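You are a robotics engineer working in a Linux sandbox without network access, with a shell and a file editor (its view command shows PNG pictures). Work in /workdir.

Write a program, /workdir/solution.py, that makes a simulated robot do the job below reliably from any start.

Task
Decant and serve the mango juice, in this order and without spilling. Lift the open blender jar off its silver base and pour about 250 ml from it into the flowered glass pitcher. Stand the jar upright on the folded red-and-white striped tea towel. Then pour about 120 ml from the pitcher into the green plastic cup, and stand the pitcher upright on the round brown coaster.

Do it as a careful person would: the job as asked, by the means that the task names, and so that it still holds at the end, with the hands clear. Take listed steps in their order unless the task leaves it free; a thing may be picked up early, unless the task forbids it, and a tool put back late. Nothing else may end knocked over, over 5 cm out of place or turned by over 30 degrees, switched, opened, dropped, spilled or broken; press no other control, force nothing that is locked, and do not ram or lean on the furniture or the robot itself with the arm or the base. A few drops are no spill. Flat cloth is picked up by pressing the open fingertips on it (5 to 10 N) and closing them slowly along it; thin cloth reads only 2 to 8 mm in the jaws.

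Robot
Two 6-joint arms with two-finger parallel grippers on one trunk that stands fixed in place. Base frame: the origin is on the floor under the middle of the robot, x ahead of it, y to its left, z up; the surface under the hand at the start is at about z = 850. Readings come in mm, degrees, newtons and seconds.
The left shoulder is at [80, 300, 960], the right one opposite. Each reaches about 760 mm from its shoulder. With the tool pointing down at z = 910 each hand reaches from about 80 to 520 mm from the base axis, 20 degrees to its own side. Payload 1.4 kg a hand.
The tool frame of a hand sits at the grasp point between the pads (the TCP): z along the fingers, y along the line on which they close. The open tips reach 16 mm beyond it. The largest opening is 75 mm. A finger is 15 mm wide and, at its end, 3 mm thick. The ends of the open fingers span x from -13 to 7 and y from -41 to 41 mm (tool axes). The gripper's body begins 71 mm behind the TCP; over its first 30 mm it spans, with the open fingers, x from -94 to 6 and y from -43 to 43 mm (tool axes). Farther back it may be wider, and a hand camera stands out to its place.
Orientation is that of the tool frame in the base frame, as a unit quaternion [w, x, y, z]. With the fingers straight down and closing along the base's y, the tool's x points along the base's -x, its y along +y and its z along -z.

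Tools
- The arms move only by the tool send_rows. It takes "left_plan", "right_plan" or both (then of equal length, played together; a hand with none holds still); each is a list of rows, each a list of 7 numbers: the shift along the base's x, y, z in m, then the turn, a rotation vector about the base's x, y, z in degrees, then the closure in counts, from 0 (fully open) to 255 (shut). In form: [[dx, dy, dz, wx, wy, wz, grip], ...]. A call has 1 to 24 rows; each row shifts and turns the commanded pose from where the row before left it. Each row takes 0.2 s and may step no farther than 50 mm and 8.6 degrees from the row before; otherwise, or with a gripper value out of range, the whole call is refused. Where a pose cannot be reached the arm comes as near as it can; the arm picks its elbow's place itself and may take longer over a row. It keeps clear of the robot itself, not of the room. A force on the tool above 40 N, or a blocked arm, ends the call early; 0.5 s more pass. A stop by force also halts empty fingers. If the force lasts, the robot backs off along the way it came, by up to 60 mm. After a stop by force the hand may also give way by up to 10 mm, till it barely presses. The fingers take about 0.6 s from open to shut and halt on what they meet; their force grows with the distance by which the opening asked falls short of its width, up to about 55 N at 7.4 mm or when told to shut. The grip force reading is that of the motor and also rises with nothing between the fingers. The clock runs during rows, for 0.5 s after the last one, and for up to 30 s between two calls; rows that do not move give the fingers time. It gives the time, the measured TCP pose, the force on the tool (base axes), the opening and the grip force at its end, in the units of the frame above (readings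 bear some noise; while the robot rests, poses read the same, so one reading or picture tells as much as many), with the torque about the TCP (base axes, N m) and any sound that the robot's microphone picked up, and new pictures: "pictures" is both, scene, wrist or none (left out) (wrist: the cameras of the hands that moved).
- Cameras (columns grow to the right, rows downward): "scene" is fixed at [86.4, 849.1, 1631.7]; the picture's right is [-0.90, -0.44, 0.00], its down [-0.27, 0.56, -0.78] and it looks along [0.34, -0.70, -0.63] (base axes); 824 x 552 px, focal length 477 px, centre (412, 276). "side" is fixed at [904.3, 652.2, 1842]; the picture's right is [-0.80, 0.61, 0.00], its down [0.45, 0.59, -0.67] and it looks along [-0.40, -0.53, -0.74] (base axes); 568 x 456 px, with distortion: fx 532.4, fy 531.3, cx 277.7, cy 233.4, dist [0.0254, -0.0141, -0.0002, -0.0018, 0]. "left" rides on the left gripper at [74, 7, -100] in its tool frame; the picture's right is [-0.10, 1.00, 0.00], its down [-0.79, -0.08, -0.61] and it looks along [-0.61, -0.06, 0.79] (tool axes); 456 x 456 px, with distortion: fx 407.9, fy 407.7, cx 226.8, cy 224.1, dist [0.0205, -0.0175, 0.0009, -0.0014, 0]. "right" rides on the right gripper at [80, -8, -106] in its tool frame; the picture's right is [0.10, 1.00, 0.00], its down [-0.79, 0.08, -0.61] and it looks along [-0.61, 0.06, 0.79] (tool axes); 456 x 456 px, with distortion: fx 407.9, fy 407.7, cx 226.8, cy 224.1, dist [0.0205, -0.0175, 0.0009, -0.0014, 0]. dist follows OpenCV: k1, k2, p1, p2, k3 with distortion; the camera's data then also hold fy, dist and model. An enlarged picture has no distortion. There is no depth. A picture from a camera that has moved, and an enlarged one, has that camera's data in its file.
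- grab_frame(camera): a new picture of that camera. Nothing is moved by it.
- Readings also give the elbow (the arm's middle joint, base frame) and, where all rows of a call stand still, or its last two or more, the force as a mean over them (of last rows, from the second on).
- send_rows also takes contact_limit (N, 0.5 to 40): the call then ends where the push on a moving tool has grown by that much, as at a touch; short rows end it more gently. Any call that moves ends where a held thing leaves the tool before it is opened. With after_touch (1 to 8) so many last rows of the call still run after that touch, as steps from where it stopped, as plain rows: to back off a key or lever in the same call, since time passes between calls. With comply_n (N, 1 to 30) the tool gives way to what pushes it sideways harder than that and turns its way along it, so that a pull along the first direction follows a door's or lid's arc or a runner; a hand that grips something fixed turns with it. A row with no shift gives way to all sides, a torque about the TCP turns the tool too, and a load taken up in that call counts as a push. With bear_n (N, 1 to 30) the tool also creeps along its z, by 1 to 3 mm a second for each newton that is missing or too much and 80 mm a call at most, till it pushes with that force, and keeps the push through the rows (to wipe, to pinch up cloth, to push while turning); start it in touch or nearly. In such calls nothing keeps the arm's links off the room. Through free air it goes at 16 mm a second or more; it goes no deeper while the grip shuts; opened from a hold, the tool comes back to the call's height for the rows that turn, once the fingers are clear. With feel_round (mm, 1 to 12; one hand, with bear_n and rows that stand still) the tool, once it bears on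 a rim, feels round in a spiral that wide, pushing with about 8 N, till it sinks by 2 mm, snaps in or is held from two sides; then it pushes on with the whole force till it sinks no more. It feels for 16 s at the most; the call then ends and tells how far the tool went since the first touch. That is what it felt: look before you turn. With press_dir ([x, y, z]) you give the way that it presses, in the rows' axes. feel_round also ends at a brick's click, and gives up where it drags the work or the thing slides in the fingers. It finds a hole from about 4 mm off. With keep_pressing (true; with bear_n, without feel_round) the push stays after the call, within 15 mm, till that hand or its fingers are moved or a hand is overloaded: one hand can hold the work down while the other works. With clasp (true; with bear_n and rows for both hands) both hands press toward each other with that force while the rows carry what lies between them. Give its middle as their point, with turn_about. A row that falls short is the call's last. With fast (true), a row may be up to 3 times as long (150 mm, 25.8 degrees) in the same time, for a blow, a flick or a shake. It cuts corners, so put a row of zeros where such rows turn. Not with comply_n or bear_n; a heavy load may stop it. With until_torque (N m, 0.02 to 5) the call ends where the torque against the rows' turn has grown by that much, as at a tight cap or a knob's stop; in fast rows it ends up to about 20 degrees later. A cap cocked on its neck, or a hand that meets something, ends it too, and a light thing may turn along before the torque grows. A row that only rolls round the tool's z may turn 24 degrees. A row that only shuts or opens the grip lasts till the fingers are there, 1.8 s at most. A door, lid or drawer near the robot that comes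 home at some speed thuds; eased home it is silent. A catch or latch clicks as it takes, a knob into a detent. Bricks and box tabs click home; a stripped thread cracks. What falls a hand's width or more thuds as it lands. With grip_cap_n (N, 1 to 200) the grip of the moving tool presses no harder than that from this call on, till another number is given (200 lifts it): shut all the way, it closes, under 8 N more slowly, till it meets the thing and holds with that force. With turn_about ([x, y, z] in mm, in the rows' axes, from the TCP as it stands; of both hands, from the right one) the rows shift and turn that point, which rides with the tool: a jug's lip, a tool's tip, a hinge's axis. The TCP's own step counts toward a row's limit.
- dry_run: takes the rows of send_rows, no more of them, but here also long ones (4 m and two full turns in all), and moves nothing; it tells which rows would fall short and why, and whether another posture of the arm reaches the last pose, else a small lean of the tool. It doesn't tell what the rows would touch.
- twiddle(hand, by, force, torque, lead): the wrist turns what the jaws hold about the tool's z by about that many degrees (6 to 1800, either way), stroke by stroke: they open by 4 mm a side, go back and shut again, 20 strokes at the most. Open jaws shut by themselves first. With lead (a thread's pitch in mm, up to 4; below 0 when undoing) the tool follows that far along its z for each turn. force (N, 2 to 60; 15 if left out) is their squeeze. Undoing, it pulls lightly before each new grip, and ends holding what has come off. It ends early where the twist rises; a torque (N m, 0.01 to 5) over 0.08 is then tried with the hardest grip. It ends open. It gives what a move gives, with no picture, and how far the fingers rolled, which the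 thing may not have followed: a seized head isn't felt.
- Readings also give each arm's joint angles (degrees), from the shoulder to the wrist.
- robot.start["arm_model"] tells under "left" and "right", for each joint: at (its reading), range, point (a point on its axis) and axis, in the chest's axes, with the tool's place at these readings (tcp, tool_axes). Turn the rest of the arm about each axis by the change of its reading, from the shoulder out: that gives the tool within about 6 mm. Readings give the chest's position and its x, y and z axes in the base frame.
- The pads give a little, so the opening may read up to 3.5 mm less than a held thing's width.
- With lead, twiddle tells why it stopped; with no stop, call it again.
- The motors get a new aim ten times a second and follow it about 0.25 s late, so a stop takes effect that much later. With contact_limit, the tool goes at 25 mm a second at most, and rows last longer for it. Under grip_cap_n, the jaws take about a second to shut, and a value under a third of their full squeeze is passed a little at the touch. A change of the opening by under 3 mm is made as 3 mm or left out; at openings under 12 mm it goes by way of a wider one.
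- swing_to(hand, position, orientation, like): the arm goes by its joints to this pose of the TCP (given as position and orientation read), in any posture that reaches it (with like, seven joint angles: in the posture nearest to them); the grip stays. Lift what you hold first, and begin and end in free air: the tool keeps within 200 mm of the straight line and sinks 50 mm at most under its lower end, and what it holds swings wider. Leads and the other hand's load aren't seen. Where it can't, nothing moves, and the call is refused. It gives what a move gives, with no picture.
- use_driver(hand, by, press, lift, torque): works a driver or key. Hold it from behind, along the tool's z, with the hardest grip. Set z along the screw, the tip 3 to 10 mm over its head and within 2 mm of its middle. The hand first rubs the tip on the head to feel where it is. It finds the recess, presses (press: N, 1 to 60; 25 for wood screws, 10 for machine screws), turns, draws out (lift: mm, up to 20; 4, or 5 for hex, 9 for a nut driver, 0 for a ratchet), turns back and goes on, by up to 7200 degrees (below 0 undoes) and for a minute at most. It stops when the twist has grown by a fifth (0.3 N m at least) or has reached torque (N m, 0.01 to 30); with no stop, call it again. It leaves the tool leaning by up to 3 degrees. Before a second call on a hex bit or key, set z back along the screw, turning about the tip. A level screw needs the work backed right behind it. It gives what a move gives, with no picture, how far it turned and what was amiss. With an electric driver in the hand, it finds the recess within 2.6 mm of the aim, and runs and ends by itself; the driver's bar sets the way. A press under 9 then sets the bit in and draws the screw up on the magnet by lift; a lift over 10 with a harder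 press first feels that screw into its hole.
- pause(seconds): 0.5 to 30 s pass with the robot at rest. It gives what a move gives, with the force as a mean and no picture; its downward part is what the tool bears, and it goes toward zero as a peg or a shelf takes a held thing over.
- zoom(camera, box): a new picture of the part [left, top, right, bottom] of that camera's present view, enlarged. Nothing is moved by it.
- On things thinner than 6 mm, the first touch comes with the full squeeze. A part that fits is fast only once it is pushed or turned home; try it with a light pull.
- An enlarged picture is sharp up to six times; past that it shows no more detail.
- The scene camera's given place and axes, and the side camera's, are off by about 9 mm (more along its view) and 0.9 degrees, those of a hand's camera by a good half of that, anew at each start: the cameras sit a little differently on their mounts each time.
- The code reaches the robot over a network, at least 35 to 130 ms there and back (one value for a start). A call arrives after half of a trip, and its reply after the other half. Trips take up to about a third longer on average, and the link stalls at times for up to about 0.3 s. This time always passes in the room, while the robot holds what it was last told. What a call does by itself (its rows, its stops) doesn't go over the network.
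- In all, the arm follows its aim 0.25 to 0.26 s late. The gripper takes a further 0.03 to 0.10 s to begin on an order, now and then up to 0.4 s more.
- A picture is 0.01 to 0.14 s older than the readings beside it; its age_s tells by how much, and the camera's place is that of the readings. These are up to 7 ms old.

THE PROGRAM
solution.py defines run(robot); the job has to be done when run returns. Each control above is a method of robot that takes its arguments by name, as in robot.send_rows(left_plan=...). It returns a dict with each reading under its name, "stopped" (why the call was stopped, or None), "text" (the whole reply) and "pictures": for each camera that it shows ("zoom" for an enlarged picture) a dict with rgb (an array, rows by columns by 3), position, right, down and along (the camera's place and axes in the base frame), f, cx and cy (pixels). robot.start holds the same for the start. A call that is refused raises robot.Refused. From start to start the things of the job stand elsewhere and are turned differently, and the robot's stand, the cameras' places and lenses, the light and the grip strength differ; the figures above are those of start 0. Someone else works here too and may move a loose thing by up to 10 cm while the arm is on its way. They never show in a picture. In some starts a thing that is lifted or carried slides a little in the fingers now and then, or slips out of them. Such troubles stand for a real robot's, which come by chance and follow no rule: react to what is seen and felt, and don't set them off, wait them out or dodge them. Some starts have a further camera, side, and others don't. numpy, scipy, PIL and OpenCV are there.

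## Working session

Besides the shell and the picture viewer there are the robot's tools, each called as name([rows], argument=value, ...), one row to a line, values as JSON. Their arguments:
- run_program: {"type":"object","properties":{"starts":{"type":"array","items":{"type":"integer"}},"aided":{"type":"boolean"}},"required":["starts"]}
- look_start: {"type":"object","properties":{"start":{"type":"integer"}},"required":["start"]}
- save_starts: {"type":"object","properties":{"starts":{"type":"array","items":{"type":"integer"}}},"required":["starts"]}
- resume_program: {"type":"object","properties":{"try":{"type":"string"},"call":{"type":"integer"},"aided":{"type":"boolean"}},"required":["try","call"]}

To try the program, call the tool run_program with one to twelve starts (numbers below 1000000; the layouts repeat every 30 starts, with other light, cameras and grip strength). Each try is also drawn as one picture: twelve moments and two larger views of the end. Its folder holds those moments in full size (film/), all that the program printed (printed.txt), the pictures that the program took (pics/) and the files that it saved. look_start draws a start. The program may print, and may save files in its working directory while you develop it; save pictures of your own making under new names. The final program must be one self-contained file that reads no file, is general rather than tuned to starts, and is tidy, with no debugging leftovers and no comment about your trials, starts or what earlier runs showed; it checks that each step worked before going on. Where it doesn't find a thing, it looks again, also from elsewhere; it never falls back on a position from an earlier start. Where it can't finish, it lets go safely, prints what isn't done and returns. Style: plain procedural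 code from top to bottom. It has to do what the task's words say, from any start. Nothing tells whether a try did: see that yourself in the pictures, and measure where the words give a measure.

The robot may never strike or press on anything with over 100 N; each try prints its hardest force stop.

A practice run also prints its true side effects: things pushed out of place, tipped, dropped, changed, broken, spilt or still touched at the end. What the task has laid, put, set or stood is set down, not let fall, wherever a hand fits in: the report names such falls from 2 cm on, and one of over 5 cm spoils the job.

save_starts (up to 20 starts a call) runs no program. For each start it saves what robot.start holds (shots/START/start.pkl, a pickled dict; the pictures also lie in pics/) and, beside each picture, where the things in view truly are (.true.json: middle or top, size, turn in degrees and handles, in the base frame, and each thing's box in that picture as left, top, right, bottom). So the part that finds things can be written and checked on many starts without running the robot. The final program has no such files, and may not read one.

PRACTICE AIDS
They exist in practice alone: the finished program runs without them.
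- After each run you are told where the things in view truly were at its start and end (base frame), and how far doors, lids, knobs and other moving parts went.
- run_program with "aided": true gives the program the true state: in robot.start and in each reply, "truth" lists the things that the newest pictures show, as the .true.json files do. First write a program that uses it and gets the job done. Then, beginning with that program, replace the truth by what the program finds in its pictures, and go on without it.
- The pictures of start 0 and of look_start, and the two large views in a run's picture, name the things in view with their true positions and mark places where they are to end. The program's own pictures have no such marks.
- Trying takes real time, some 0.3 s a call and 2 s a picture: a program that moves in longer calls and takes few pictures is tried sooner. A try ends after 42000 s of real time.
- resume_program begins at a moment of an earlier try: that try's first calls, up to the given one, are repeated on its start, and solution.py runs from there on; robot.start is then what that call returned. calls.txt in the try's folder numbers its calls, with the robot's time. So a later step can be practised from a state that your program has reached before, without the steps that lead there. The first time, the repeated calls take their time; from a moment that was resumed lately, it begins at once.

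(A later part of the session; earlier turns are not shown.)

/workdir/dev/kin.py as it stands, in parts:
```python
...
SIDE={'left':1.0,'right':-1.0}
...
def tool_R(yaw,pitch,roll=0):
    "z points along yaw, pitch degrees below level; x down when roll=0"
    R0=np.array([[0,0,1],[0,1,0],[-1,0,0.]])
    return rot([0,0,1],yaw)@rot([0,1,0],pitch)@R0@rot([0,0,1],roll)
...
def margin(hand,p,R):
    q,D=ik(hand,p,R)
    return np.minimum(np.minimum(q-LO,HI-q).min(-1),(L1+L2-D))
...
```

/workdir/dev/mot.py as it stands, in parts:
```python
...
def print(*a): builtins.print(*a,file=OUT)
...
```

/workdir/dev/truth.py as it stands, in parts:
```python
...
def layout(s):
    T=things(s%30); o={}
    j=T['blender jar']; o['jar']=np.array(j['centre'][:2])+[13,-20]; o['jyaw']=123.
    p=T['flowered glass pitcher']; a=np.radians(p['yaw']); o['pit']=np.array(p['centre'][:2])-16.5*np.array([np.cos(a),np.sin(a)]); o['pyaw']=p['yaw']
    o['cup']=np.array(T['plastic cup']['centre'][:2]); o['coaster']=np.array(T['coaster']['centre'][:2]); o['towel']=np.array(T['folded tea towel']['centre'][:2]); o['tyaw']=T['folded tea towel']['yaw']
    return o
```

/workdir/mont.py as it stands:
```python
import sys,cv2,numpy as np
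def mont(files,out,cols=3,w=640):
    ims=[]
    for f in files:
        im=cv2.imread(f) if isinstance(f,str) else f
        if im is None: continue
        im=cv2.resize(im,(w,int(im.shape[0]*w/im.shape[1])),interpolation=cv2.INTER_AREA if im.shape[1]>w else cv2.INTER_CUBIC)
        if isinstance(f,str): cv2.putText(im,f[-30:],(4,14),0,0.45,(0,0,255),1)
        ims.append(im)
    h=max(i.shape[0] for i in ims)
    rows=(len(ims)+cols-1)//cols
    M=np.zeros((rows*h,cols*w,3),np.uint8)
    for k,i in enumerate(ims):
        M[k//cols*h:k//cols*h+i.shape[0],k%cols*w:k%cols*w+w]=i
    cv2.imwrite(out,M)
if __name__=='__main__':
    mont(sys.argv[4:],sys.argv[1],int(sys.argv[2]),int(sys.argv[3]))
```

View /workdir/v/a.jpg

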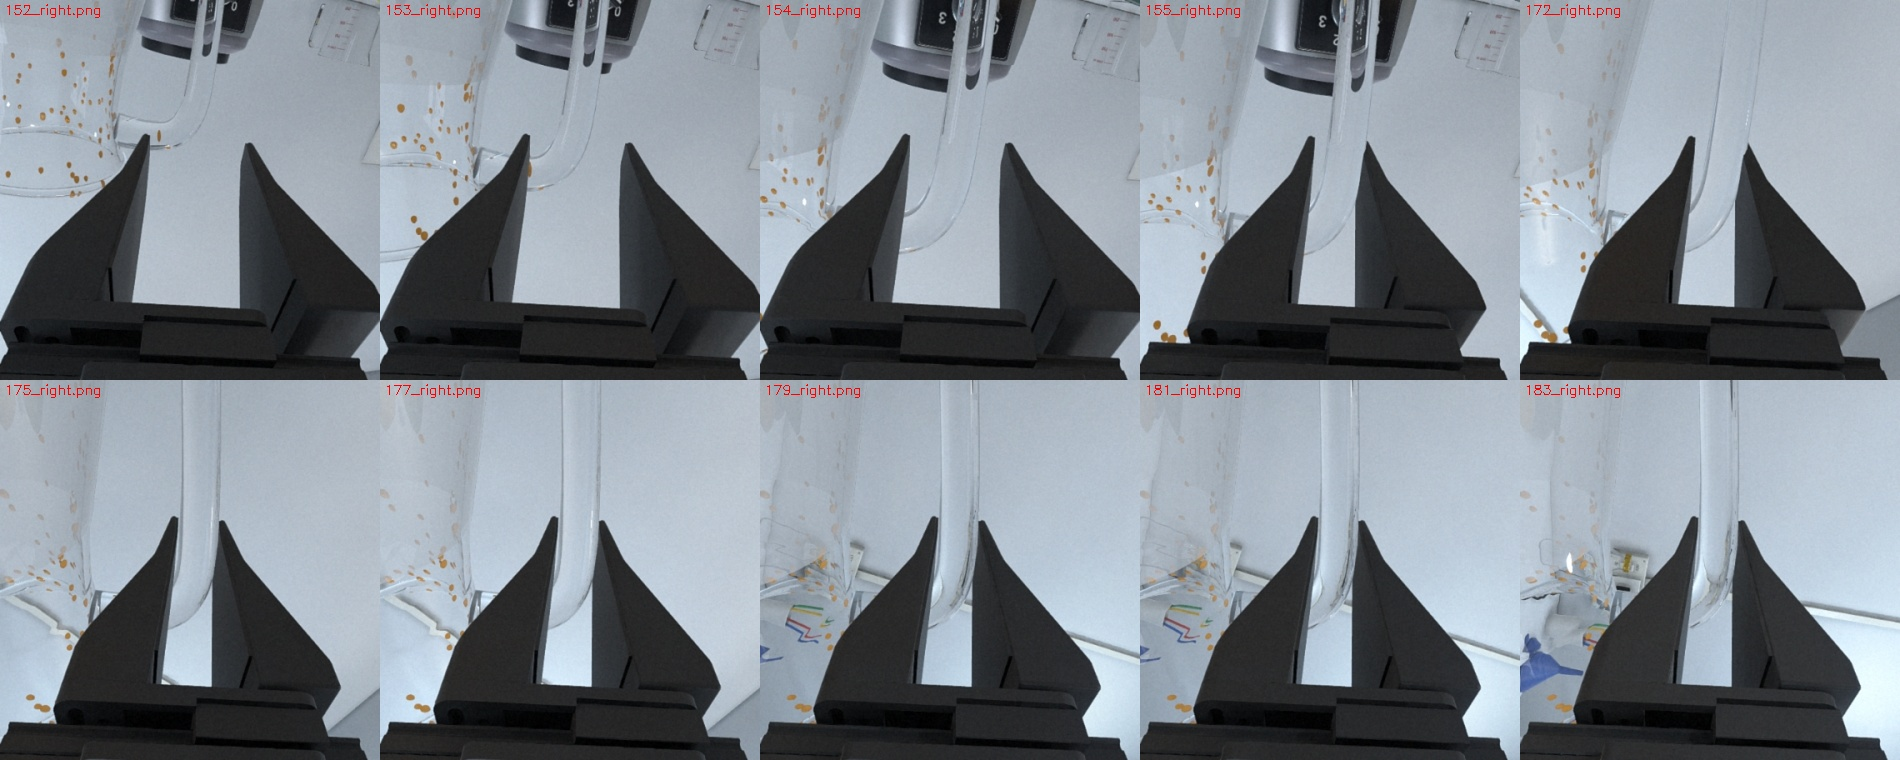

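```bash
cd /workdir; cat > dev/reach2.py <<'E'
import sys; sys.path.insert(0,'dev')
from kin import *; from truth import *
U=lambda a:np.array([np.cos(np.radians(a)),np.sin(np.radians(a)),0])
for s in range(30):
    o=layout(s); c=np.r_[o['pit'],850]; line=f"{s:2d} {np.round(o['pit'])} {o['pyaw']:5.0f} "
    for h in SIDE:
        best=[]
        for sg in(1,-1):
            b=max((margin(h,c+92*U(o['pyaw'])+[0,0,140]+12*U(o['pyaw']-90*sg),tool_R(o['pyaw']-90*sg,p)),p) for p in(0,10,20,30))
            best.append(f"{b[0]:4.0f}@{b[1]:2d}")
        line+=f'| {h} handle '+' '.join(best)
        for p in(30,45):
            ok=[y for y in range(-180,180,10) if max(margin(h,c+43*U(y+sg*90)+[0,0,205],tool_R(y,p)) for sg in(1,-1))>10]
            line+=f" rim{p} "+(f"{min(ok):4d}..{max(ok):3d}" if ok else '    none ')
    print(line)
E
python3 dev/reach2.py; python3 - <<'E'
import sys; sys.path.insert(0,'/workdir')
from mont import mont
import glob
mont(sorted(glob.glob('/workdir/runs/009_start3/film/*'))[-4:],'/workdir/v/a.jpg',2,824)
E
```

```text
 0 [555. 100.]     5 | left handle    7@ 0 -211@30 rim30  -80.. 40 rim45  -70.. 30| right handle -317@30  -46@ 0 rim30   10.. 70 rim45     none 
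 1 [ 436. -307.]     5 | left handle  -31@ 0 -400@30 rim30     none  rim45     none | right handle  -28@30  -40@30 rim30  -60.. 60 rim45  -60.. 60
 2 [640. -33.]   171 | left handle -182@30   12@10 rim30     none  rim45     none | right handle   34@30 -190@30 rim30    0.. 50 rim45     none 
 3 [542.  56.]   101 | left handle   56@30 -142@30 rim30  -90.. 30 rim45  -70.. 20| right handle   47@10 -288@30 rim30  -10.. 80 rim45     none 
 4 [554. 128.]   -81 | left handle -215@30   51@30 rim30  -80.. 40 rim45  -70.. 30| right handle -262@30   59@20 rim30     none  rim45     none 
 5 [482. -64.]     3 | left handle   26@10 -247@30 rim30 -100.. 20 rim45  -80..  0| right handle -163@30   10@10 rim30  -30.. 90 rim45  -30.. 90
 6 [559.  55.]   -12 | left handle -125@10 -212@30 rim30  -80.. 30 rim45  -70.. 10| right handle -302@30   18@ 0 rim30  -10.. 80 rim45     none 
 7 [536.  -8.]    -6 | left handle   -1@ 0 -243@30 rim30  -90.. 20 rim45  -60..  0| right handle -244@30   17@ 0 rim30  -30.. 90 rim45  -10.. 70
 8 [ 534. -133.]    98 | left handle   42@30 -208@30 rim30  -70..-20 rim45     none | right handle   65@30 -186@30 rim30  -40.. 80 rim45  -40.. 80
 9 [622.  67.]     7 | left handle  -32@ 0 -285@30 rim30  -70.. 20 rim45     none | right handle -342@30 -103@ 0 rim30     none  rim45     none 
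10 [438.  19.]    14 | left handle   41@30 -166@30 rim30 -100.. 30 rim45 -100.. 20| right handle -173@30   11@10 rim30  -20..100 rim45  -20..100
11 [648. -29.]   178 | left handle -205@30   18@10 rim30     none  rim45     none | right handle   25@20 -179@30 rim30   10.. 40 rim45     none 
12 [574.  27.]   100 | left handle   56@30 -181@30 rim30  -80.. 20 rim45     none | right handle   51@10 -296@30 rim30  -10.. 80 rim45     none 
13 [603. -87.]     2 | left handle  -64@ 0 -349@30 rim30     none  rim45     none | right handle -248@30  -37@ 0 rim30  -30.. 70 rim45     none 
14 [574. -94.]    -7 | left handle  -67@ 0 -324@30 rim30  -60..-20 rim45     none | right handle -232@30    9@ 0 rim30  -40.. 80 rim45  -20.. 60
15 [558.  51.]    94 | left handle   64@30 -174@30 rim30  -80.. 30 rim45  -70.. 10| right handle   40@ 0 -299@30 rim30  -10.. 80 rim45     none 
16 [559. 229.]   -82 | left handle -190@30   61@30 rim30  -70.. 60 rim45  -60.. 50| right handle -317@30   47@ 0 rim30     none  rim45     none 
17 [665. -34.]    -8 | left handle -137@ 0 -353@30 rim30     none  rim45     none | right handle -339@30  -76@ 0 rim30     none  rim45     none 
18 [590.  32.]   -95 | left handle -281@30   51@10 rim30  -80.. 20 rim45     none | right handle -224@30   57@30 rim30    0.. 70 rim45     none 
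19 [539. 173.]    19 | left handle   20@20 -182@30 rim30  -80.. 50 rim45  -70.. 40| right handle -343@30 -106@ 0 rim30     none  rim45     none 
20 [550. 212.]   -90 | left handle -180@30   66@30 rim30  -70.. 50 rim45  -70.. 50| right handle -280@30   39@10 rim30     none  rim45     none 
21 [564. -21.]    82 | left handle   71@30 -224@30 rim30  -80.. 20 rim45     none | right handle   35@10 -267@30 rim30  -20.. 80 rim45   10.. 50
22 [ 525. -236.]   102 | left handle   18@10 -243@30 rim30     none  rim45     none | right handle   63@30 -137@30 rim30  -60.. 70 rim45  -50.. 70
23 [ 545. -181.]     1 | left handle  -54@ 0 -370@30 rim30     none  rim45     none | right handle -157@30  -84@20 rim30  -50.. 80 rim45  -40.. 70
24 [576.  45.]   111 | left handle   47@30 -153@30 rim30  -80.. 30 rim45  -50..-10| right handle   62@10 -300@30 rim30  -10.. 70 rim45     none 
25 [550.  62.]   -90 | left handle -236@30   49@20 rim30  -90.. 30 rim45  -70.. 20| right handle -210@30   58@30 rim30  -10.. 80 rim45     none 
26 [547. -27.]    -2 | left handle   -5@ 0 -267@30 rim30  -80.. 20 rim45     none | right handle -239@30   11@ 0 rim30  -30.. 90 rim45  -10.. 70
27 [607.  62.]  -173 | left handle -142@30   36@30 rim30  -70.. 20 rim45     none | right handle   25@20 -186@30 rim30     none  rim45     none 
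28 [554.  50.]    -8 | left handle  -11@ 0 -218@30 rim30  -90.. 30 rim45  -70.. 10| right handle -294@30   12@ 0 rim30  -10.. 80 rim45     none 
29 [ 586. -377.]  -174 | left handle -458@30  -72@ 0 rim30     none  rim45     none | right handle  -51@30   16@20 rim30  -70.. 50 rim45  -60.. 40
```

View /workdir/v/a.jpg

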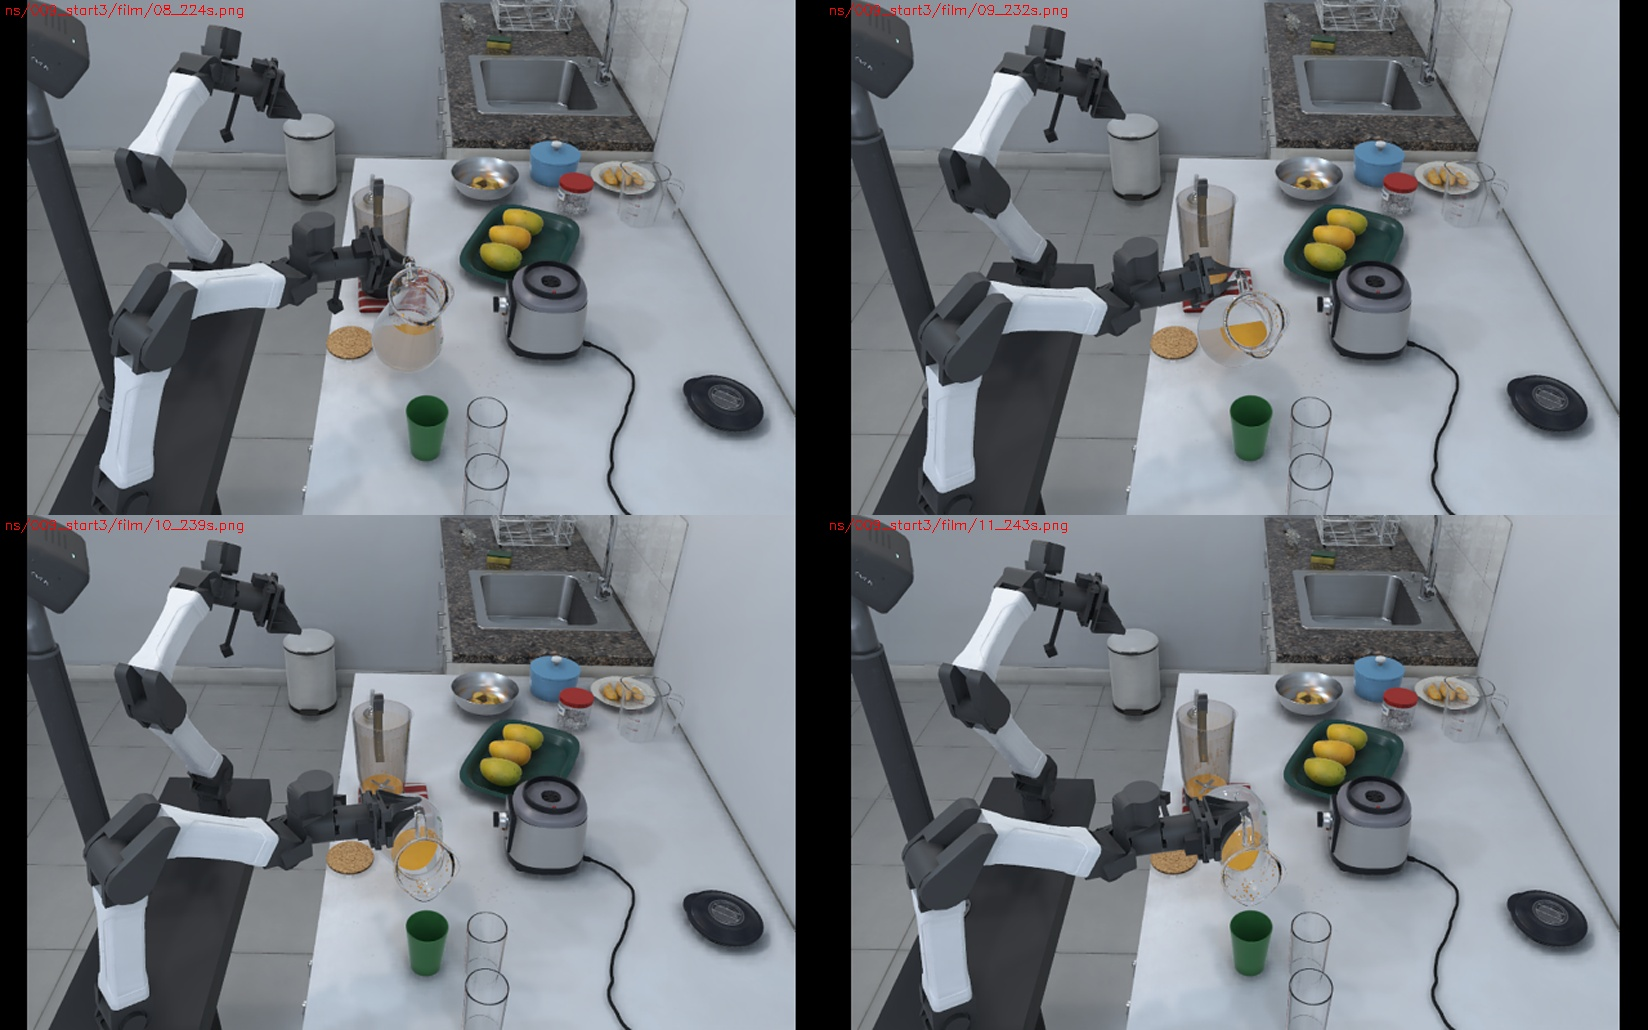

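```bash
cd /workdir && ls && ls dev && cat dev/kin.py && cat dev/mot.py && cat mk.sh pr.sh
```

```text
dev
mk.sh
mont.py
pics
pr.sh
runs
shots
solution.py
start0
tab.py
v
e1.py
e2.py
e3.py
e4.py
e5.py
e6.py
fric.py
jl.py
kin.py
mot.py
reach1.py
reach2.py
st.py
stiff.py
truth.py
vis.py
import numpy as np
from scipy.spatial.transform import Rotation as Rot
SIDE={'left':1.0,'right':-1.0}
L1,L2,L3,L4,LX=264.0,252.3,74.0,166.4,43.7
BEND=13.76
LO=np.array([-148,-88,2,-88,2,-118.]);HI=np.array([173,118,175,88,178,118.])
def rot(axis,deg):
    a=np.asarray(axis,float); return Rot.from_rotvec(a/np.linalg.norm(a)*np.radians(deg)).as_matrix()
def tool_R(yaw,pitch,roll=0):
    "z points along yaw, pitch degrees below level; x down when roll=0"
    R0=np.array([[0,0,1],[0,1,0],[-1,0,0.]])
    return rot([0,0,1],yaw)@rot([0,1,0],pitch)@R0@rot([0,0,1],roll)
def ik(hand,p,R):
    "p (...,3), R (...,3,3) -> q (...,6), stretch (...), points"
    s=SIDE[hand]
    x,y,z=R[...,:,0],R[...,:,1],R[...,:,2]
    W=p-L4*z-LX*x
    d=W-np.array([60,300*s,960.])
    b=np.arctan2(d[...,1],d[...,0])
    u=np.stack([np.cos(b),np.sin(b),0*b],-1); n=np.stack([-np.sin(b),np.cos(b),0*b],-1)
    zn=(z*n).sum(-1)
    ph=np.arctan2((z*u).sum(-1),z[...,2])
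    ph=np.where(ph<-np.pi/2+0.5,ph+2*np.pi,ph)
    r=np.hypot(d[...,0],d[...,1])-20-L3*np.sin(ph); h=d[...,2]-L3*np.cos(ph)
    D=np.hypot(r,h)
    e=np.arccos(np.clip((D*D-L1*L1-L2*L2)/(2*L1*L2),-1,1))
    q2=np.arctan2(r,h)-np.arctan2(L2*np.sin(e),L1+L2*np.cos(e))
    q3=e+np.radians(BEND)
    q4=ph-q2-q3
    a5=u*np.cos(ph)[...,None]+np.array([0,0,-1.])*np.sin(ph)[...,None]
    q6=np.arctan2((a5*y).sum(-1),(a5*x).sum(-1))
    q=np.degrees(np.stack([-s*b,q2,q3,q4,np.pi/2+s*np.arcsin(np.clip(zn,-1,1)),s*q6],-1))
    return q,D
def margin(hand,p,R):
    q,D=ik(hand,p,R)
    return np.minimum(np.minimum(q-LO,HI-q).min(-1),(L1+L2-D))
def fk(hand,q):
    s=SIDE[hand]; q=np.radians(q); b=-s*q[0]
    u=np.array([np.cos(b),np.sin(b),0]); n=np.array([-np.sin(b),np.cos(b),0]); up=np.array([0,0,1.])
    dirn=lambda a:u*np.sin(a)+up*np.cos(a)
    sh=np.array([60,300*s,960.])+20*u
    el=sh+L1*dirn(q[1]); wr=el+L2*dirn(q[1]+q[2]-np.radians(BEND)); ph=q[1]+q[2]+q[3]
    W=wr+L3*dirn(ph); a5=dirn(ph+np.pi/2); t=s*(q[4]-np.pi/2)
    z=dirn(ph)*np.cos(t)+n*np.sin(t); y0=np.cross(z,a5); r=s*q[5]
    x=a5*np.cos(r)-y0*np.sin(r); y=np.cross(z,x)
    return W+L4*z+LX*x,np.stack([x,y,z],1)
def jac(hand,q):
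    p,R=fk(hand,q); J=np.zeros((6,6))
    for i in range(6):
        d=np.array(q,float); d[i]+=0.01; p2,R2=fk(hand,d)
        J[:3,i]=(p2-p)/1000/np.radians(0.01); J[3:,i]=Rot.from_matrix(R2@R.T).as_rotvec()/np.radians(0.01)
    return J
def fk_model(m,q7):
    R=np.eye(3);t=np.zeros(3)
    for a,pt,q0,q in zip(m['axis'],m['point'],m['at'],q7):
        if np.linalg.norm(a)<.5: continue
        Ri=rot(a,q-q0); pt=np.array(pt)
        t=t+R@(pt-Ri@pt); R=R@Ri
    return R@np.array(m['tcp'])+t+[0,0,960],R@np.array(m['tool_axes']).T
if __name__=='__main__':
    import pickle
    d=pickle.load(open('shots/0/start.pkl','rb'))
    for h in SIDE:
        for q in ([10,30,0,80,20,120,40],[-30,60,0,40,-30,50,-70]):
            p,R=fk_model(d['arm_model'][h],q); print(h,q,np.round(ik(h,p,R)[0],1))
import pickle
from scipy.spatial.transform import Slerp
S={}
import io,builtins
OUT=io.StringIO()
def print(*a): builtins.print(*a,file=OUT)
LOG=[]
def pose(h,r=None):
    r=r or S['last']; q=r[h+'_orientation']
    return np.array(r[h+'_position'],float),Rot.from_quat([q[1],q[2],q[3],q[0]]).as_matrix()
def init(robot):
    S['robot']=robot; S['last']=robot.start
    for h in SIDE: S[h]=S[h+'cmd']=pose(h); S[h+'wt']=0; S[h+'com']=np.zeros(3); S[h+'bias']=np.zeros(6); S[h+'fr']=np.zeros(6); S[h+'g']=0 if robot.start[h+'_gripper_width']>70 else 255
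def note(tag,r):
    LOG.append((tag,{k:v for k,v in r.items() if k not in('text','arm_model')},{h:S[h+'cmd'] for h in SIDE}|{h+'des':S[h] for h in SIDE}))
KP=np.array([80,80,80,10,10,10.])
FR=np.array([.12,.4,.5,.42,.3,.3]);FL=np.array([0,.09,.07,.025,.025,.015])
UP=np.array([0,0,1.])
def qm(h,r=None): return np.delete(np.array((r or S['last'])[h+'_joint angles']),2)
def sagq(h,q,wt,com):
    p,R=fk(h,q); F=wt*UP
    return np.degrees(jac(h,q).T@np.r_[F,np.cross(R@com/1000,F)]/KP)
def send(h,poses,grip=None,tag='',wt=None,**kw):
    if grip is not None: S[h+'g']=grip
    rows=[];p0,R0=S[h+'cmd']; w0=S[h+'wt']; w1=w0 if wt is None else wt; S[h+'wt']=w1
    q0=ik(h,*S[h])[0]; cm=[]
    for k,(p,R) in enumerate(poses):
        q=ik(h,p,R)[0]
        S[h+'fr']=np.clip(S[h+'fr']+(q-q0)*8,-1,1); q0=q
        sg=sagq(h,q,w0+(w1-w0)*(k+1)/len(poses),S[h+'com'])
        pc,Rc=fk(h,q+sg+S[h+'bias']+(FR+FL*np.abs(sg))*S[h+'fr'])
        rv=Rot.from_matrix(Rc@R0.T).as_rotvec()
        n=int(max(1,np.ceil(np.linalg.norm(pc-p0)/48),np.ceil(np.degrees(np.linalg.norm(rv))/8.4)))
        for i in range(n):
            rows.append([*((pc-p0)/1000/n),*np.degrees(rv/n),int(S[h+'g'])])
        p0,R0=pc,Rc
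    for i in range(0,len(rows),24):
        last=i+24>=len(rows)
        k=dict(kw)
        if not last: k.pop('pictures',None)
        r=S['robot'].send_rows(**{h+'_plan':[[float(v) for v in x[:6]]+[x[6]] for x in rows[i:i+24]]},**k)
        S['last']=r; S[h]=poses[-1]; S[h+'cmd']=(p0,R0)
        if r['stopped']:
            print('STOPPED',tag,r['stopped']); S[h]=S[h+'cmd']=pose(h); break
    note(tag,r)
    return r
def line(h,p,R,step=25,turn=6,**kw):
    p0,R0=S[h]; p=np.array(p,float); rv=Rot.from_matrix(R@R0.T).as_rotvec()
    n=int(max(1,np.ceil(np.linalg.norm(p-p0)/step),np.ceil(np.degrees(np.linalg.norm(rv))/turn)))
    return send(h,[(p0+(p-p0)*t,Rot.from_rotvec(rv*t).as_matrix()@R0) for t in np.arange(1,n+1)/n],**kw)
def joint(h,p,R,**kw):
    q0=ik(h,*S[h])[0]; q1=ik(h,np.array(p,float),R)[0]
    n=int(np.abs(q1-q0).sum()/7)+1
    return send(h,[fk(h,q0+(q1-q0)*t) for t in np.arange(1,n+1)/n],**kw)
def err(h):
    p,R=pose(h); return np.round(p-S[h][0],1),np.round(np.degrees(Rot.from_matrix(R@S[h][1].T).as_rotvec()),1)
def show(h,tag=''):
    r=S['last']; print(tag,'t',r['time_s'],'p',r[h+'_position'],'err',*err(h),'qerr',np.round(qm(h)-ik(h,*S[h])[0],1),'defl',np.round(ik(h,*S[h+'cmd'])[0]-qm(h),1),'w',r[h+'_gripper_width'])
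def settle(h,n=3,gain=.7,**kw):
    for i in range(n):
        e=ik(h,*S[h])[0]-ik(h,*pose(h))[0]
        if np.linalg.norm(err(h)[0])<1.5 and np.linalg.norm(err(h)[1])<.6: break
        S[h+'bias']=S[h+'bias']+gain*e
        send(h,[S[h]]*2,**kw)
def G(w): return int(round(255*(1-w/75)))
def tr(name):
    t=truth(name)
    print('      ',t and [v for k,v in t.items() if k not in('name','size')])
def truth(name,r=None):
    for t in (r or S['last']).get('truth',[]):
        if t['name']==name: return t
def zoom(cam,box,tag=''):
    r=S['robot'].zoom(camera=cam,box=[int(b) for b in box]); note(tag,r); return r
def grab(cam,tag=''):
    r=S['robot'].grab_frame(camera=cam); note(tag,r); return r
def proj(c,P):
    d=np.asarray(P,float)-c['position']; z=d@c['along']
    return np.stack([c['cx']+c['f']*(d@c['right'])/z, c['cy']+c['f']*(d@c['down'])/z],-1)
def zoom_at(cam,P,rad,tag=''):
    c=S['robot'].start['pictures'][cam]; u=proj(c,P); r=c['f']*rad/((np.array(P)-c['position'])@c['along'])
    H,W=c['rgb'].shape[:2]
    return zoom(cam,[max(0,u[0]-r),max(0,u[1]-r),min(W,u[0]+r),min(H,u[1]+r)],tag)
def U(a): return np.array([np.cos(np.radians(a)),np.sin(np.radians(a)),0])
def cam_pose(h,eye,at,roll=0):
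    "tool pose which puts the hand camera at eye, looking at a point"
    d=np.array(at,float)-eye; yaw=np.degrees(np.arctan2(d[1],d[0])); pit=-np.degrees(np.arctan2(d[2],np.hypot(d[0],d[1])))
    R=tool_R(yaw,pit,roll)@rot([0,1,0],37.6)
    return np.array(eye,float)-R@np.array([77,0,-103.]),R
from scipy.optimize import least_squares
OBJ={'blender jar':([24,0,116],[104.8,0,150]),'flowered glass pitcher':([16.5,0,108],[90.5,0,140])}
def true_pose(t,R0=None):
    c,hd=[np.array(x,float) for x in OBJ[t['name']]]
    best=None
    for ti in (t['tilt'],-t['tilt']):
      R0=rot(UP,t['yaw'] if abs(ti)<88 else np.degrees(np.arctan2(*(np.array(t['handles'][0])-t['centre'])[1::-1]))+(180 if ti>0 else 0)*0)@rot([0,1,0],-ti)
      for dy in(0,90,180,270):
        def f(v):
            R=Rot.from_rotvec(v).as_matrix()@rot(UP,dy)@R0
            return np.r_[R@(hd-c)-(np.array(t['handles'][0])-t['centre']),(np.degrees(np.arccos(R[2,2]))-t['tilt'])*1.5,100*(R[:2,0]-np.hypot(*R[:2,0])*U(t['yaw'])[:2])]
        s=least_squares(f,np.zeros(3)+.01)
        if best is None or s.cost<best[0]: best=(s.cost,Rot.from_rotvec(s.x).as_matrix()@rot(UP,dy)@R0)
    R=best[1]
    return np.array(t['centre'])-R@c,R
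def inhand(h,name,r=None):
    t=truth(name,r)
    if not t: print('   not seen'); return
    o,Ro=true_pose(t); p,R=pose(h)
    S[h+'obj']=(R.T@(o-p),R.T@Ro)
    if h+'obj0' not in S: S[h+'obj0']=S[h+'obj']
    o0,R0=S[h+'obj0']; g=-R0.T@o0
    print('      true tilt',t['tilt'],'z',t['foot_top_z'],'grip pt shift (tool)',np.round(S[h+'obj'][0]+S[h+'obj'][1]@g,1),'turn',np.round(np.degrees(Rot.from_matrix(S[h+'obj'][1]@R0.T).as_rotvec()),1))
def held(h,pt,w,yaw,th):
    o,Rr=S[h+'obj']; Ro=rot(UP,yaw)@rot([0,1,0],-th); Rt=Ro@Rr.T
    return np.array(w,float)-Ro@np.array(pt,float)-Rt@o,Rt
def run(robot):
    init(robot)
    if 'STATE' in globals(): S.update(pickle.loads(STATE))
    try: main(robot)
    finally: pickle.dump({k:v for k,v in S.items() if k not in('robot','last')},open('state.pkl','wb')); pickle.dump(LOG,open('log.pkl','wb')); open('out.txt','w').write(OUT.getvalue())
#!/bin/bash
# build an experiment: kinematics + motion helpers + script
(sed '/^if __name__/,$d' dev/kin.py; cat dev/mot.py; for f in "$@"; do cat $f; done) > solution.py
#!/bin/bash
d=$(ls -d /workdir/runs/*_start$1 | tail -1); echo $d; cat $d/out.txt 2>/dev/null; tail -${2:-20} $d/printed.txt
```

```bash
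cd /workdir && cat dev/truth.py dev/vis.py && cat dev/e5.py dev/e6.py && cat shots/3/pics/000_scene.true.json | head -c 3000
```

```text
import json,glob,numpy as np
def things(s):
    T={}
    for f in glob.glob(f'/workdir/shots/{s}/pics/*.true.json'):
        for t in json.load(open(f))['things']:
            T.setdefault(t['name'],t)
    return T
def layout(s):
    T=things(s%30); o={}
    j=T['blender jar']; o['jar']=np.array(j['centre'][:2])+[13,-20]; o['jyaw']=123.
    p=T['flowered glass pitcher']; a=np.radians(p['yaw']); o['pit']=np.array(p['centre'][:2])-16.5*np.array([np.cos(a),np.sin(a)]); o['pyaw']=p['yaw']
    o['cup']=np.array(T['plastic cup']['centre'][:2]); o['coaster']=np.array(T['coaster']['centre'][:2]); o['towel']=np.array(T['folded tea towel']['centre'][:2]); o['tyaw']=T['folded tea towel']['yaw']
    return o
import json,cv2,numpy as np
def load(png):
    c=json.load(open(png[:-4]+'.json')); c={k:(np.array(v,float) if isinstance(v,list) else v) for k,v in c.items()}
    c['rgb']=cv2.imread(png)[:,:,::-1].copy(); return c
def proj(c,P):
    d=np.asarray(P,float)-c['position']; z=d@c['along']
    x,y=(d@c['right'])/z,(d@c['down'])/z
    if 'dist' in c:
        k1,k2,p1,p2,_=c['dist']; r=x*x+y*y; g=1+k1*r+k2*r*r
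        x,y=x*g+2*p1*x*y+p2*(r+2*x*x),y*g+p1*(r+2*y*y)+2*p2*x*y
    return np.stack([c['cx']+c['f']*x,c['cy']+c.get('fy',c['f'])*y],-1)
def U(a): return np.array([np.cos(np.radians(a)),np.sin(np.radians(a)),0])
def rect(c,o,eu,ev,ur,vr,s=3,grid=10):
    u=np.arange(ur[0],ur[1],1/s); v=np.arange(vr[1],vr[0],-1/s)
    P=np.array(o,float)+u[None,:,None]*np.array(eu)+v[:,None,None]*np.array(ev)
    uv=proj(c,P).astype(np.float32)-0.5
    im=cv2.remap(np.ascontiguousarray(c['rgb'][:,:,::-1]),uv[...,0],uv[...,1],cv2.INTER_CUBIC)
    if grid:
      for a in range(int(np.ceil(ur[0]/grid))*grid,int(ur[1]),grid):
        for b in range(int(np.ceil(vr[0]/grid))*grid,int(vr[1]),grid):
            x,y=int((a-ur[0])*s),int((vr[1]-b)*s)
            cv2.circle(im,(x,y),2 if a%(5*grid)==0 and b%(5*grid)==0 else 0,(0,0,255),-1)
            if a%(2*grid)==0 and b-grid<vr[0]: cv2.putText(im,str(a),(x-10,im.shape[0]-3),0,.35,(0,0,255))
            if b%(2*grid)==0 and a-grid<ur[0]: cv2.putText(im,str(b),(0,y+3),0,.35,(0,0,255))
    return im
def main(robot):
    P=truth('flowered glass pitcher'); c=np.array(P['centre'])-16.5*U(P['yaw'])
    J=truth('blender jar'); T=truth('folded tea towel'); ax=np.array([*J['centre'][:2],1000.])-24*U(123)
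    h='left'; up=UP; N='blender jar'
    line('right',S['right'][0]+[0,0,100],S['right'][1])
    joint('right',[300,-300,1100],tool_R(0,45))
    p,R=cam_pose('right',np.array([230,-90,1050.]),[c[0],c[1],980]); print(margin('right',p,R)); joint('right',p,R)
    line(h,S[h][0]+[0,0,100],S[h][1])
    g=ax+105*U(123)+130*up+5*U(33); R=tool_R(33,-10,-2)
    joint(h,[400,250,1200],tool_R(10,10),grip=G(44))
    joint(h,g-100*U(33),R)
    line(h,g,R,step=10); show(h,'in')
    send(h,[S[h]]*5,grip=255,pictures='both'); inhand(h,N)
    S[h]=pose(h); S[h+'com']=R.T@(ax+70*up+8*U(123)-g)
    line(h,S[h][0]+3*up,S[h][1],wt=9.5,step=.5,pictures='both'); show(h,'lift'); inhand(h,N)
    line(h,S[h][0]+70*up,S[h][1],step=5,pictures='both'); show(h,f'up'); inhand(h,N)
    line(h,[680,310,1220],tool_R(25,-10),step=8,pictures='both'); show(h,f'up'); inhand(h,N)
    line(h,[620,340,1230],tool_R(15,-10),step=8,pictures='both'); show(h,f'up'); inhand(h,N)
    lip=[-64,0,232]; l0=np.array([c[0],c[1],1066.])
    for th,b,z in((0,90,200),(25,60,150),(50,35,90),(65,20,50),(68,15,40),(68,15,40),(70,15,35)):
        p,Rt=held(h,lip,l0+b*U(90)+z*up,90,th)
        line(h,p,Rt,step=8,turn=2,pictures='both'); settle(h,pictures='both'); show(h,f'th{th}'); inhand(h,N)
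    for th in np.arange(71,84,1):
        line(h,*held(h,lip,l0+15*U(90)+35*up,90,th),turn=.5); 
        for k in range(2):
            S['last']=robot.pause(seconds=2); show(h,f'th{th}'); grab('right',f'th{th}')
        r=zoom_at('scene',l0-50*up,200); tr_=truth(N,r); print('     ',tr_ and tr_['tilt'])
    for th,b,z in((65,15,50),(50,35,90),(25,60,150),(0,100,150)):
        line(h,*held(h,lip,l0+b*U(90)+z*up,90,th),step=10,turn=3,pictures='both'); show(h,f'th{th}'); inhand(h,N)
    grab('right')
def main(robot):
    h='left'; up=UP; N='blender jar'; PN='flowered glass pitcher'
    c=np.array([542.1,55.8,850]); tw=np.array([469,348,867.]); cup=np.array([535,-108,950.]); co=np.array([378,166,856.])
    send(h,[S[h]]*4,wt=6.7,pictures='both'); inhand(h,N)
    line(h,*held(h,[0,0,0],tw+60*up,100,0),step=10,pictures='both'); settle(h,pictures='both'); show(h); inhand(h,N)
    for z in (20,10,0,-5,-10):
        line(h,*held(h,[0,0,0],tw+z*up,100,0),step=4,pictures='both'); show(h,z); tr(N)
    S[h]=pose(h); S[h+'bias']*=0
    send(h,[S[h]]*8,wt=0,pictures='both'); show(h,'unloaded'); tr(N)
    send(h,[S[h]]*4,grip=G(40),pictures='both'); show(h,'open'); tr(N)
    line(h,S[h][0]-90*S[h][1][:,2],S[h][1],step=10,pictures='both'); tr(N)
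    joint(h,[250,480,1200],tool_R(20,20))
    h='right'; y=101
    g=c+92*U(y)+160*up+6*U(y-90); R=tool_R(y-90,10); print(margin(h,g,R))
    line(h,g-100*R[:,2],R,grip=G(40),pictures='both'); settle(h); show(h,'pre')
    line(h,g-50*R[:,2],R,step=10,pictures='both'); show(h,'pre')
    line(h,g,R,step=10,pictures='both'); show(h,'in'); tr(PN)
    send(h,[S[h]]*5,grip=255,pictures='both'); show(h,'shut'); inhand(h,PN)
    S[h]=pose(h); S[h+'com']=R.T@(c+60*up+4*U(y)-g)
    for k in range(4,14):
        line(h,S[h][0]+1*up,S[h][1],wt=k,pictures='both'); show(h,f'lift{k}'); inhand(h,PN)
        if truth(PN)['foot_top_z'][0]>853: break
    line(h,S[h][0]+50*up,S[h][1],step=5,pictures='both'); show(h,f'up'); inhand(h,PN)
    print(sagq(h,qm(h),1,S[h+'com']))
    lip=[-58,0,216]
    for th,b,z in((0,90,180),(25,60,150),(50,35,90),(70,20,50),(80,15,40)):
        p,Rt=held(h,lip,cup+b*U(100)+z*up,100,th); print(margin(h,p,Rt))
        line(h,p,Rt,step=8,turn=2,pictures='both'); settle(h,pictures='both'); show(h,f'th{th}'); inhand(h,PN)
{"time_s": 0.0, "things": [{"name": "blender jar", "centre": [777.0, 220.0, 1116.0], "size": [176.0, 124.0, 232.0], "yaw": 123.0, "tilt": 0, "foot_top_z": [1000.0, 1232.0], "handles": [[733.0, 288.0, 1150.0]], "box": [527, 173, 618, 314]}, {"name": "flowered glass pitcher", "centre": [539.0, 72.0, 958.0], "size": [169.0, 136.0, 216.0], "yaw": 101.0, "tilt": 0, "foot_top_z": [850.0, 1066.0], "handles": [[524.0, 144.0, 990.0]], "box": [392, 301, 470, 432]}, {"name": "folded tea towel", "centre": [469.0, 348.0, 858.0], "size": [158.0, 164.0, 17.0], "yaw": 93.0, "tilt": 0, "foot_top_z": [849.0, 867.0], "box": [357, 287, 431, 335]}, {"name": "plastic cup", "centre": [535.0, -108.0, 900.0], "size": [74.0, 72.0, 100.0], "yaw": -18.0, "tilt": 0, "foot_top_z":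 [850.0, 950.0], "box": [406, 424, 452, 493]}, {"name": "coaster", "centre": [378.0, 166.0, 853.0], "size": [100.0, 100.0, 6.0], "yaw": -175.0, "tilt": 0, "foot_top_z": [850.0, 856.0], "box": [321, 350, 372, 386]}, {"name": "drinking glass", "centre": [625.0, -250.0, 912.0], "size": [68.0, 66.0, 125.0], "yaw": -70.0, "tilt": 0, "foot_top_z": [850.0, 975.0], "box": [466, 486, 517, 552]}, {"name": "drinking glass", "centre": [640.0, -370.0, 912.0], "size": [68.0, 66.0, 125.0], "yaw": -50.0, "tilt": 0, "foot_top_z": [850.0, 975.0]}, {"name": "drinking glass", "centre": [635.0, -130.0, 912.0], "size": [68.0, 66.0, 125.0], "yaw": -90.0, "tilt": 0, "foot_top_z": [850.0, 975.0], "box": [468, 425, 515, 498]}, {"name": "drinking glass", "centre": [650.0, -500.0, 912.0], "size": [68.0, 66.0, 125.0], "yaw": -30.0, "tilt": 0, "foot_top_z": [850.0, 975.0]}, {"name": "blender speed dial", "centre": [695.0, 200.0, 936.0], "handles": [[684.0, 200.0, 936.0]], "moves": "turns", "axis": [1.0, 0.0, 0.0], "pivot": [706.0, 200.0, 936.0], "now": 0.0, "shut_open": [0.0, 120.0], "box": [499, 317, 516, 336]}, {"name": "mango", "centre": [718.0, 448.0, 883.0], "size": [106.0, 72.0, 58.0], "yaw": -28.0, "tilt": 0, "foot_top_z": [854.0, 912.0], "box": [486, 260, 531, 291]}, {"name": "blender base", "centre": [790.0, 200.0, 931.0], "size": [165.0, 166.0, 163.0], "yaw": -90.0, "tilt": 0, "foot_top_z": [850.0, 1013.0], "box": [511, 285, 605, 386]}, {"name": "mango", "centre": [750.0, 527.0, 884.0], "size": [108.0, 74.0, 60.0], "yaw": -20.0, "tilt": 0, "foot_top_z": [854.0, 914.0], "box": [495, 242, 542, 270]}, {"name": "left counter cupboard door", "centre": [364.0, 143.0, 485.0], "handles": [[317.0, -53.0, 697.0]], "moves": "turns", "axis": [0.0, 0.0, -1.0], "pivot": [355.0, 387.0, 484.0], "now": 0.0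, "shut_open": [0.0, 108.0], "box": [301, 477, 306, 495]}, {"name": "green tray", "centre": [781.0, 514.0, 864.0], "size": [350.0, 250.0, 29.0], "yaw": -115.0, "tilt": 0, "foot_top_z": [850.0, 879.0], "box": [464, 219, 593, 305]}, {"name": "top counter drawer", "centre": [563.0, 690.0, 735.0], "handles": [[317.0, 690.0, 752.0]], "moves": "slides", "axis": [-1.0, 0.0, 0.0], "now": 0.0, "shut_open": [0.0, 475.0], "box": [334, 236, 342, 2
```

```bash
cd /workdir && python3 mont.py v/m1.jpg 3 660 shots/{0,1,2,4,5,6,7,8,9}/pics/000_scene.png && ls runs/003_start1/pics runs/004_start3/pics; ls runs
```

```text
runs/003_start1/pics:
000_left.json
000_left.png
000_right.json
000_right.png
000_scene.json
000_scene.png
000_side.json
000_side.png
001_zoom.json
001_zoom.png
002_zoom.json
002_zoom.png
003_zoom.json
003_zoom.png
004_zoom.json
004_zoom.png
005_zoom.json
005_zoom.png

runs/004_start3/pics:
000_left.json
000_left.png
000_right.json
000_right.png
000_scene.json
000_scene.png
000_side.json
000_side.png
015_right.json
015_right.png
015_scene.json
015_scene.png
016_zoom.json
016_zoom.png
017_zoom.json
017_zoom.png
018_zoom.json
018_zoom.png
019_zoom.json
019_zoom.png
020_right.json
020_right.png
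025_left.json
025_left.png
025_scene.json
025_scene.png
026_zoom.json
026_zoom.png
027_zoom.json
027_zoom.png
028_zoom.json
028_zoom.png
003_start1
003_start14
003_start2
004_start3
005_start3
006_start3
007_start3
008_start3
009_start3
```

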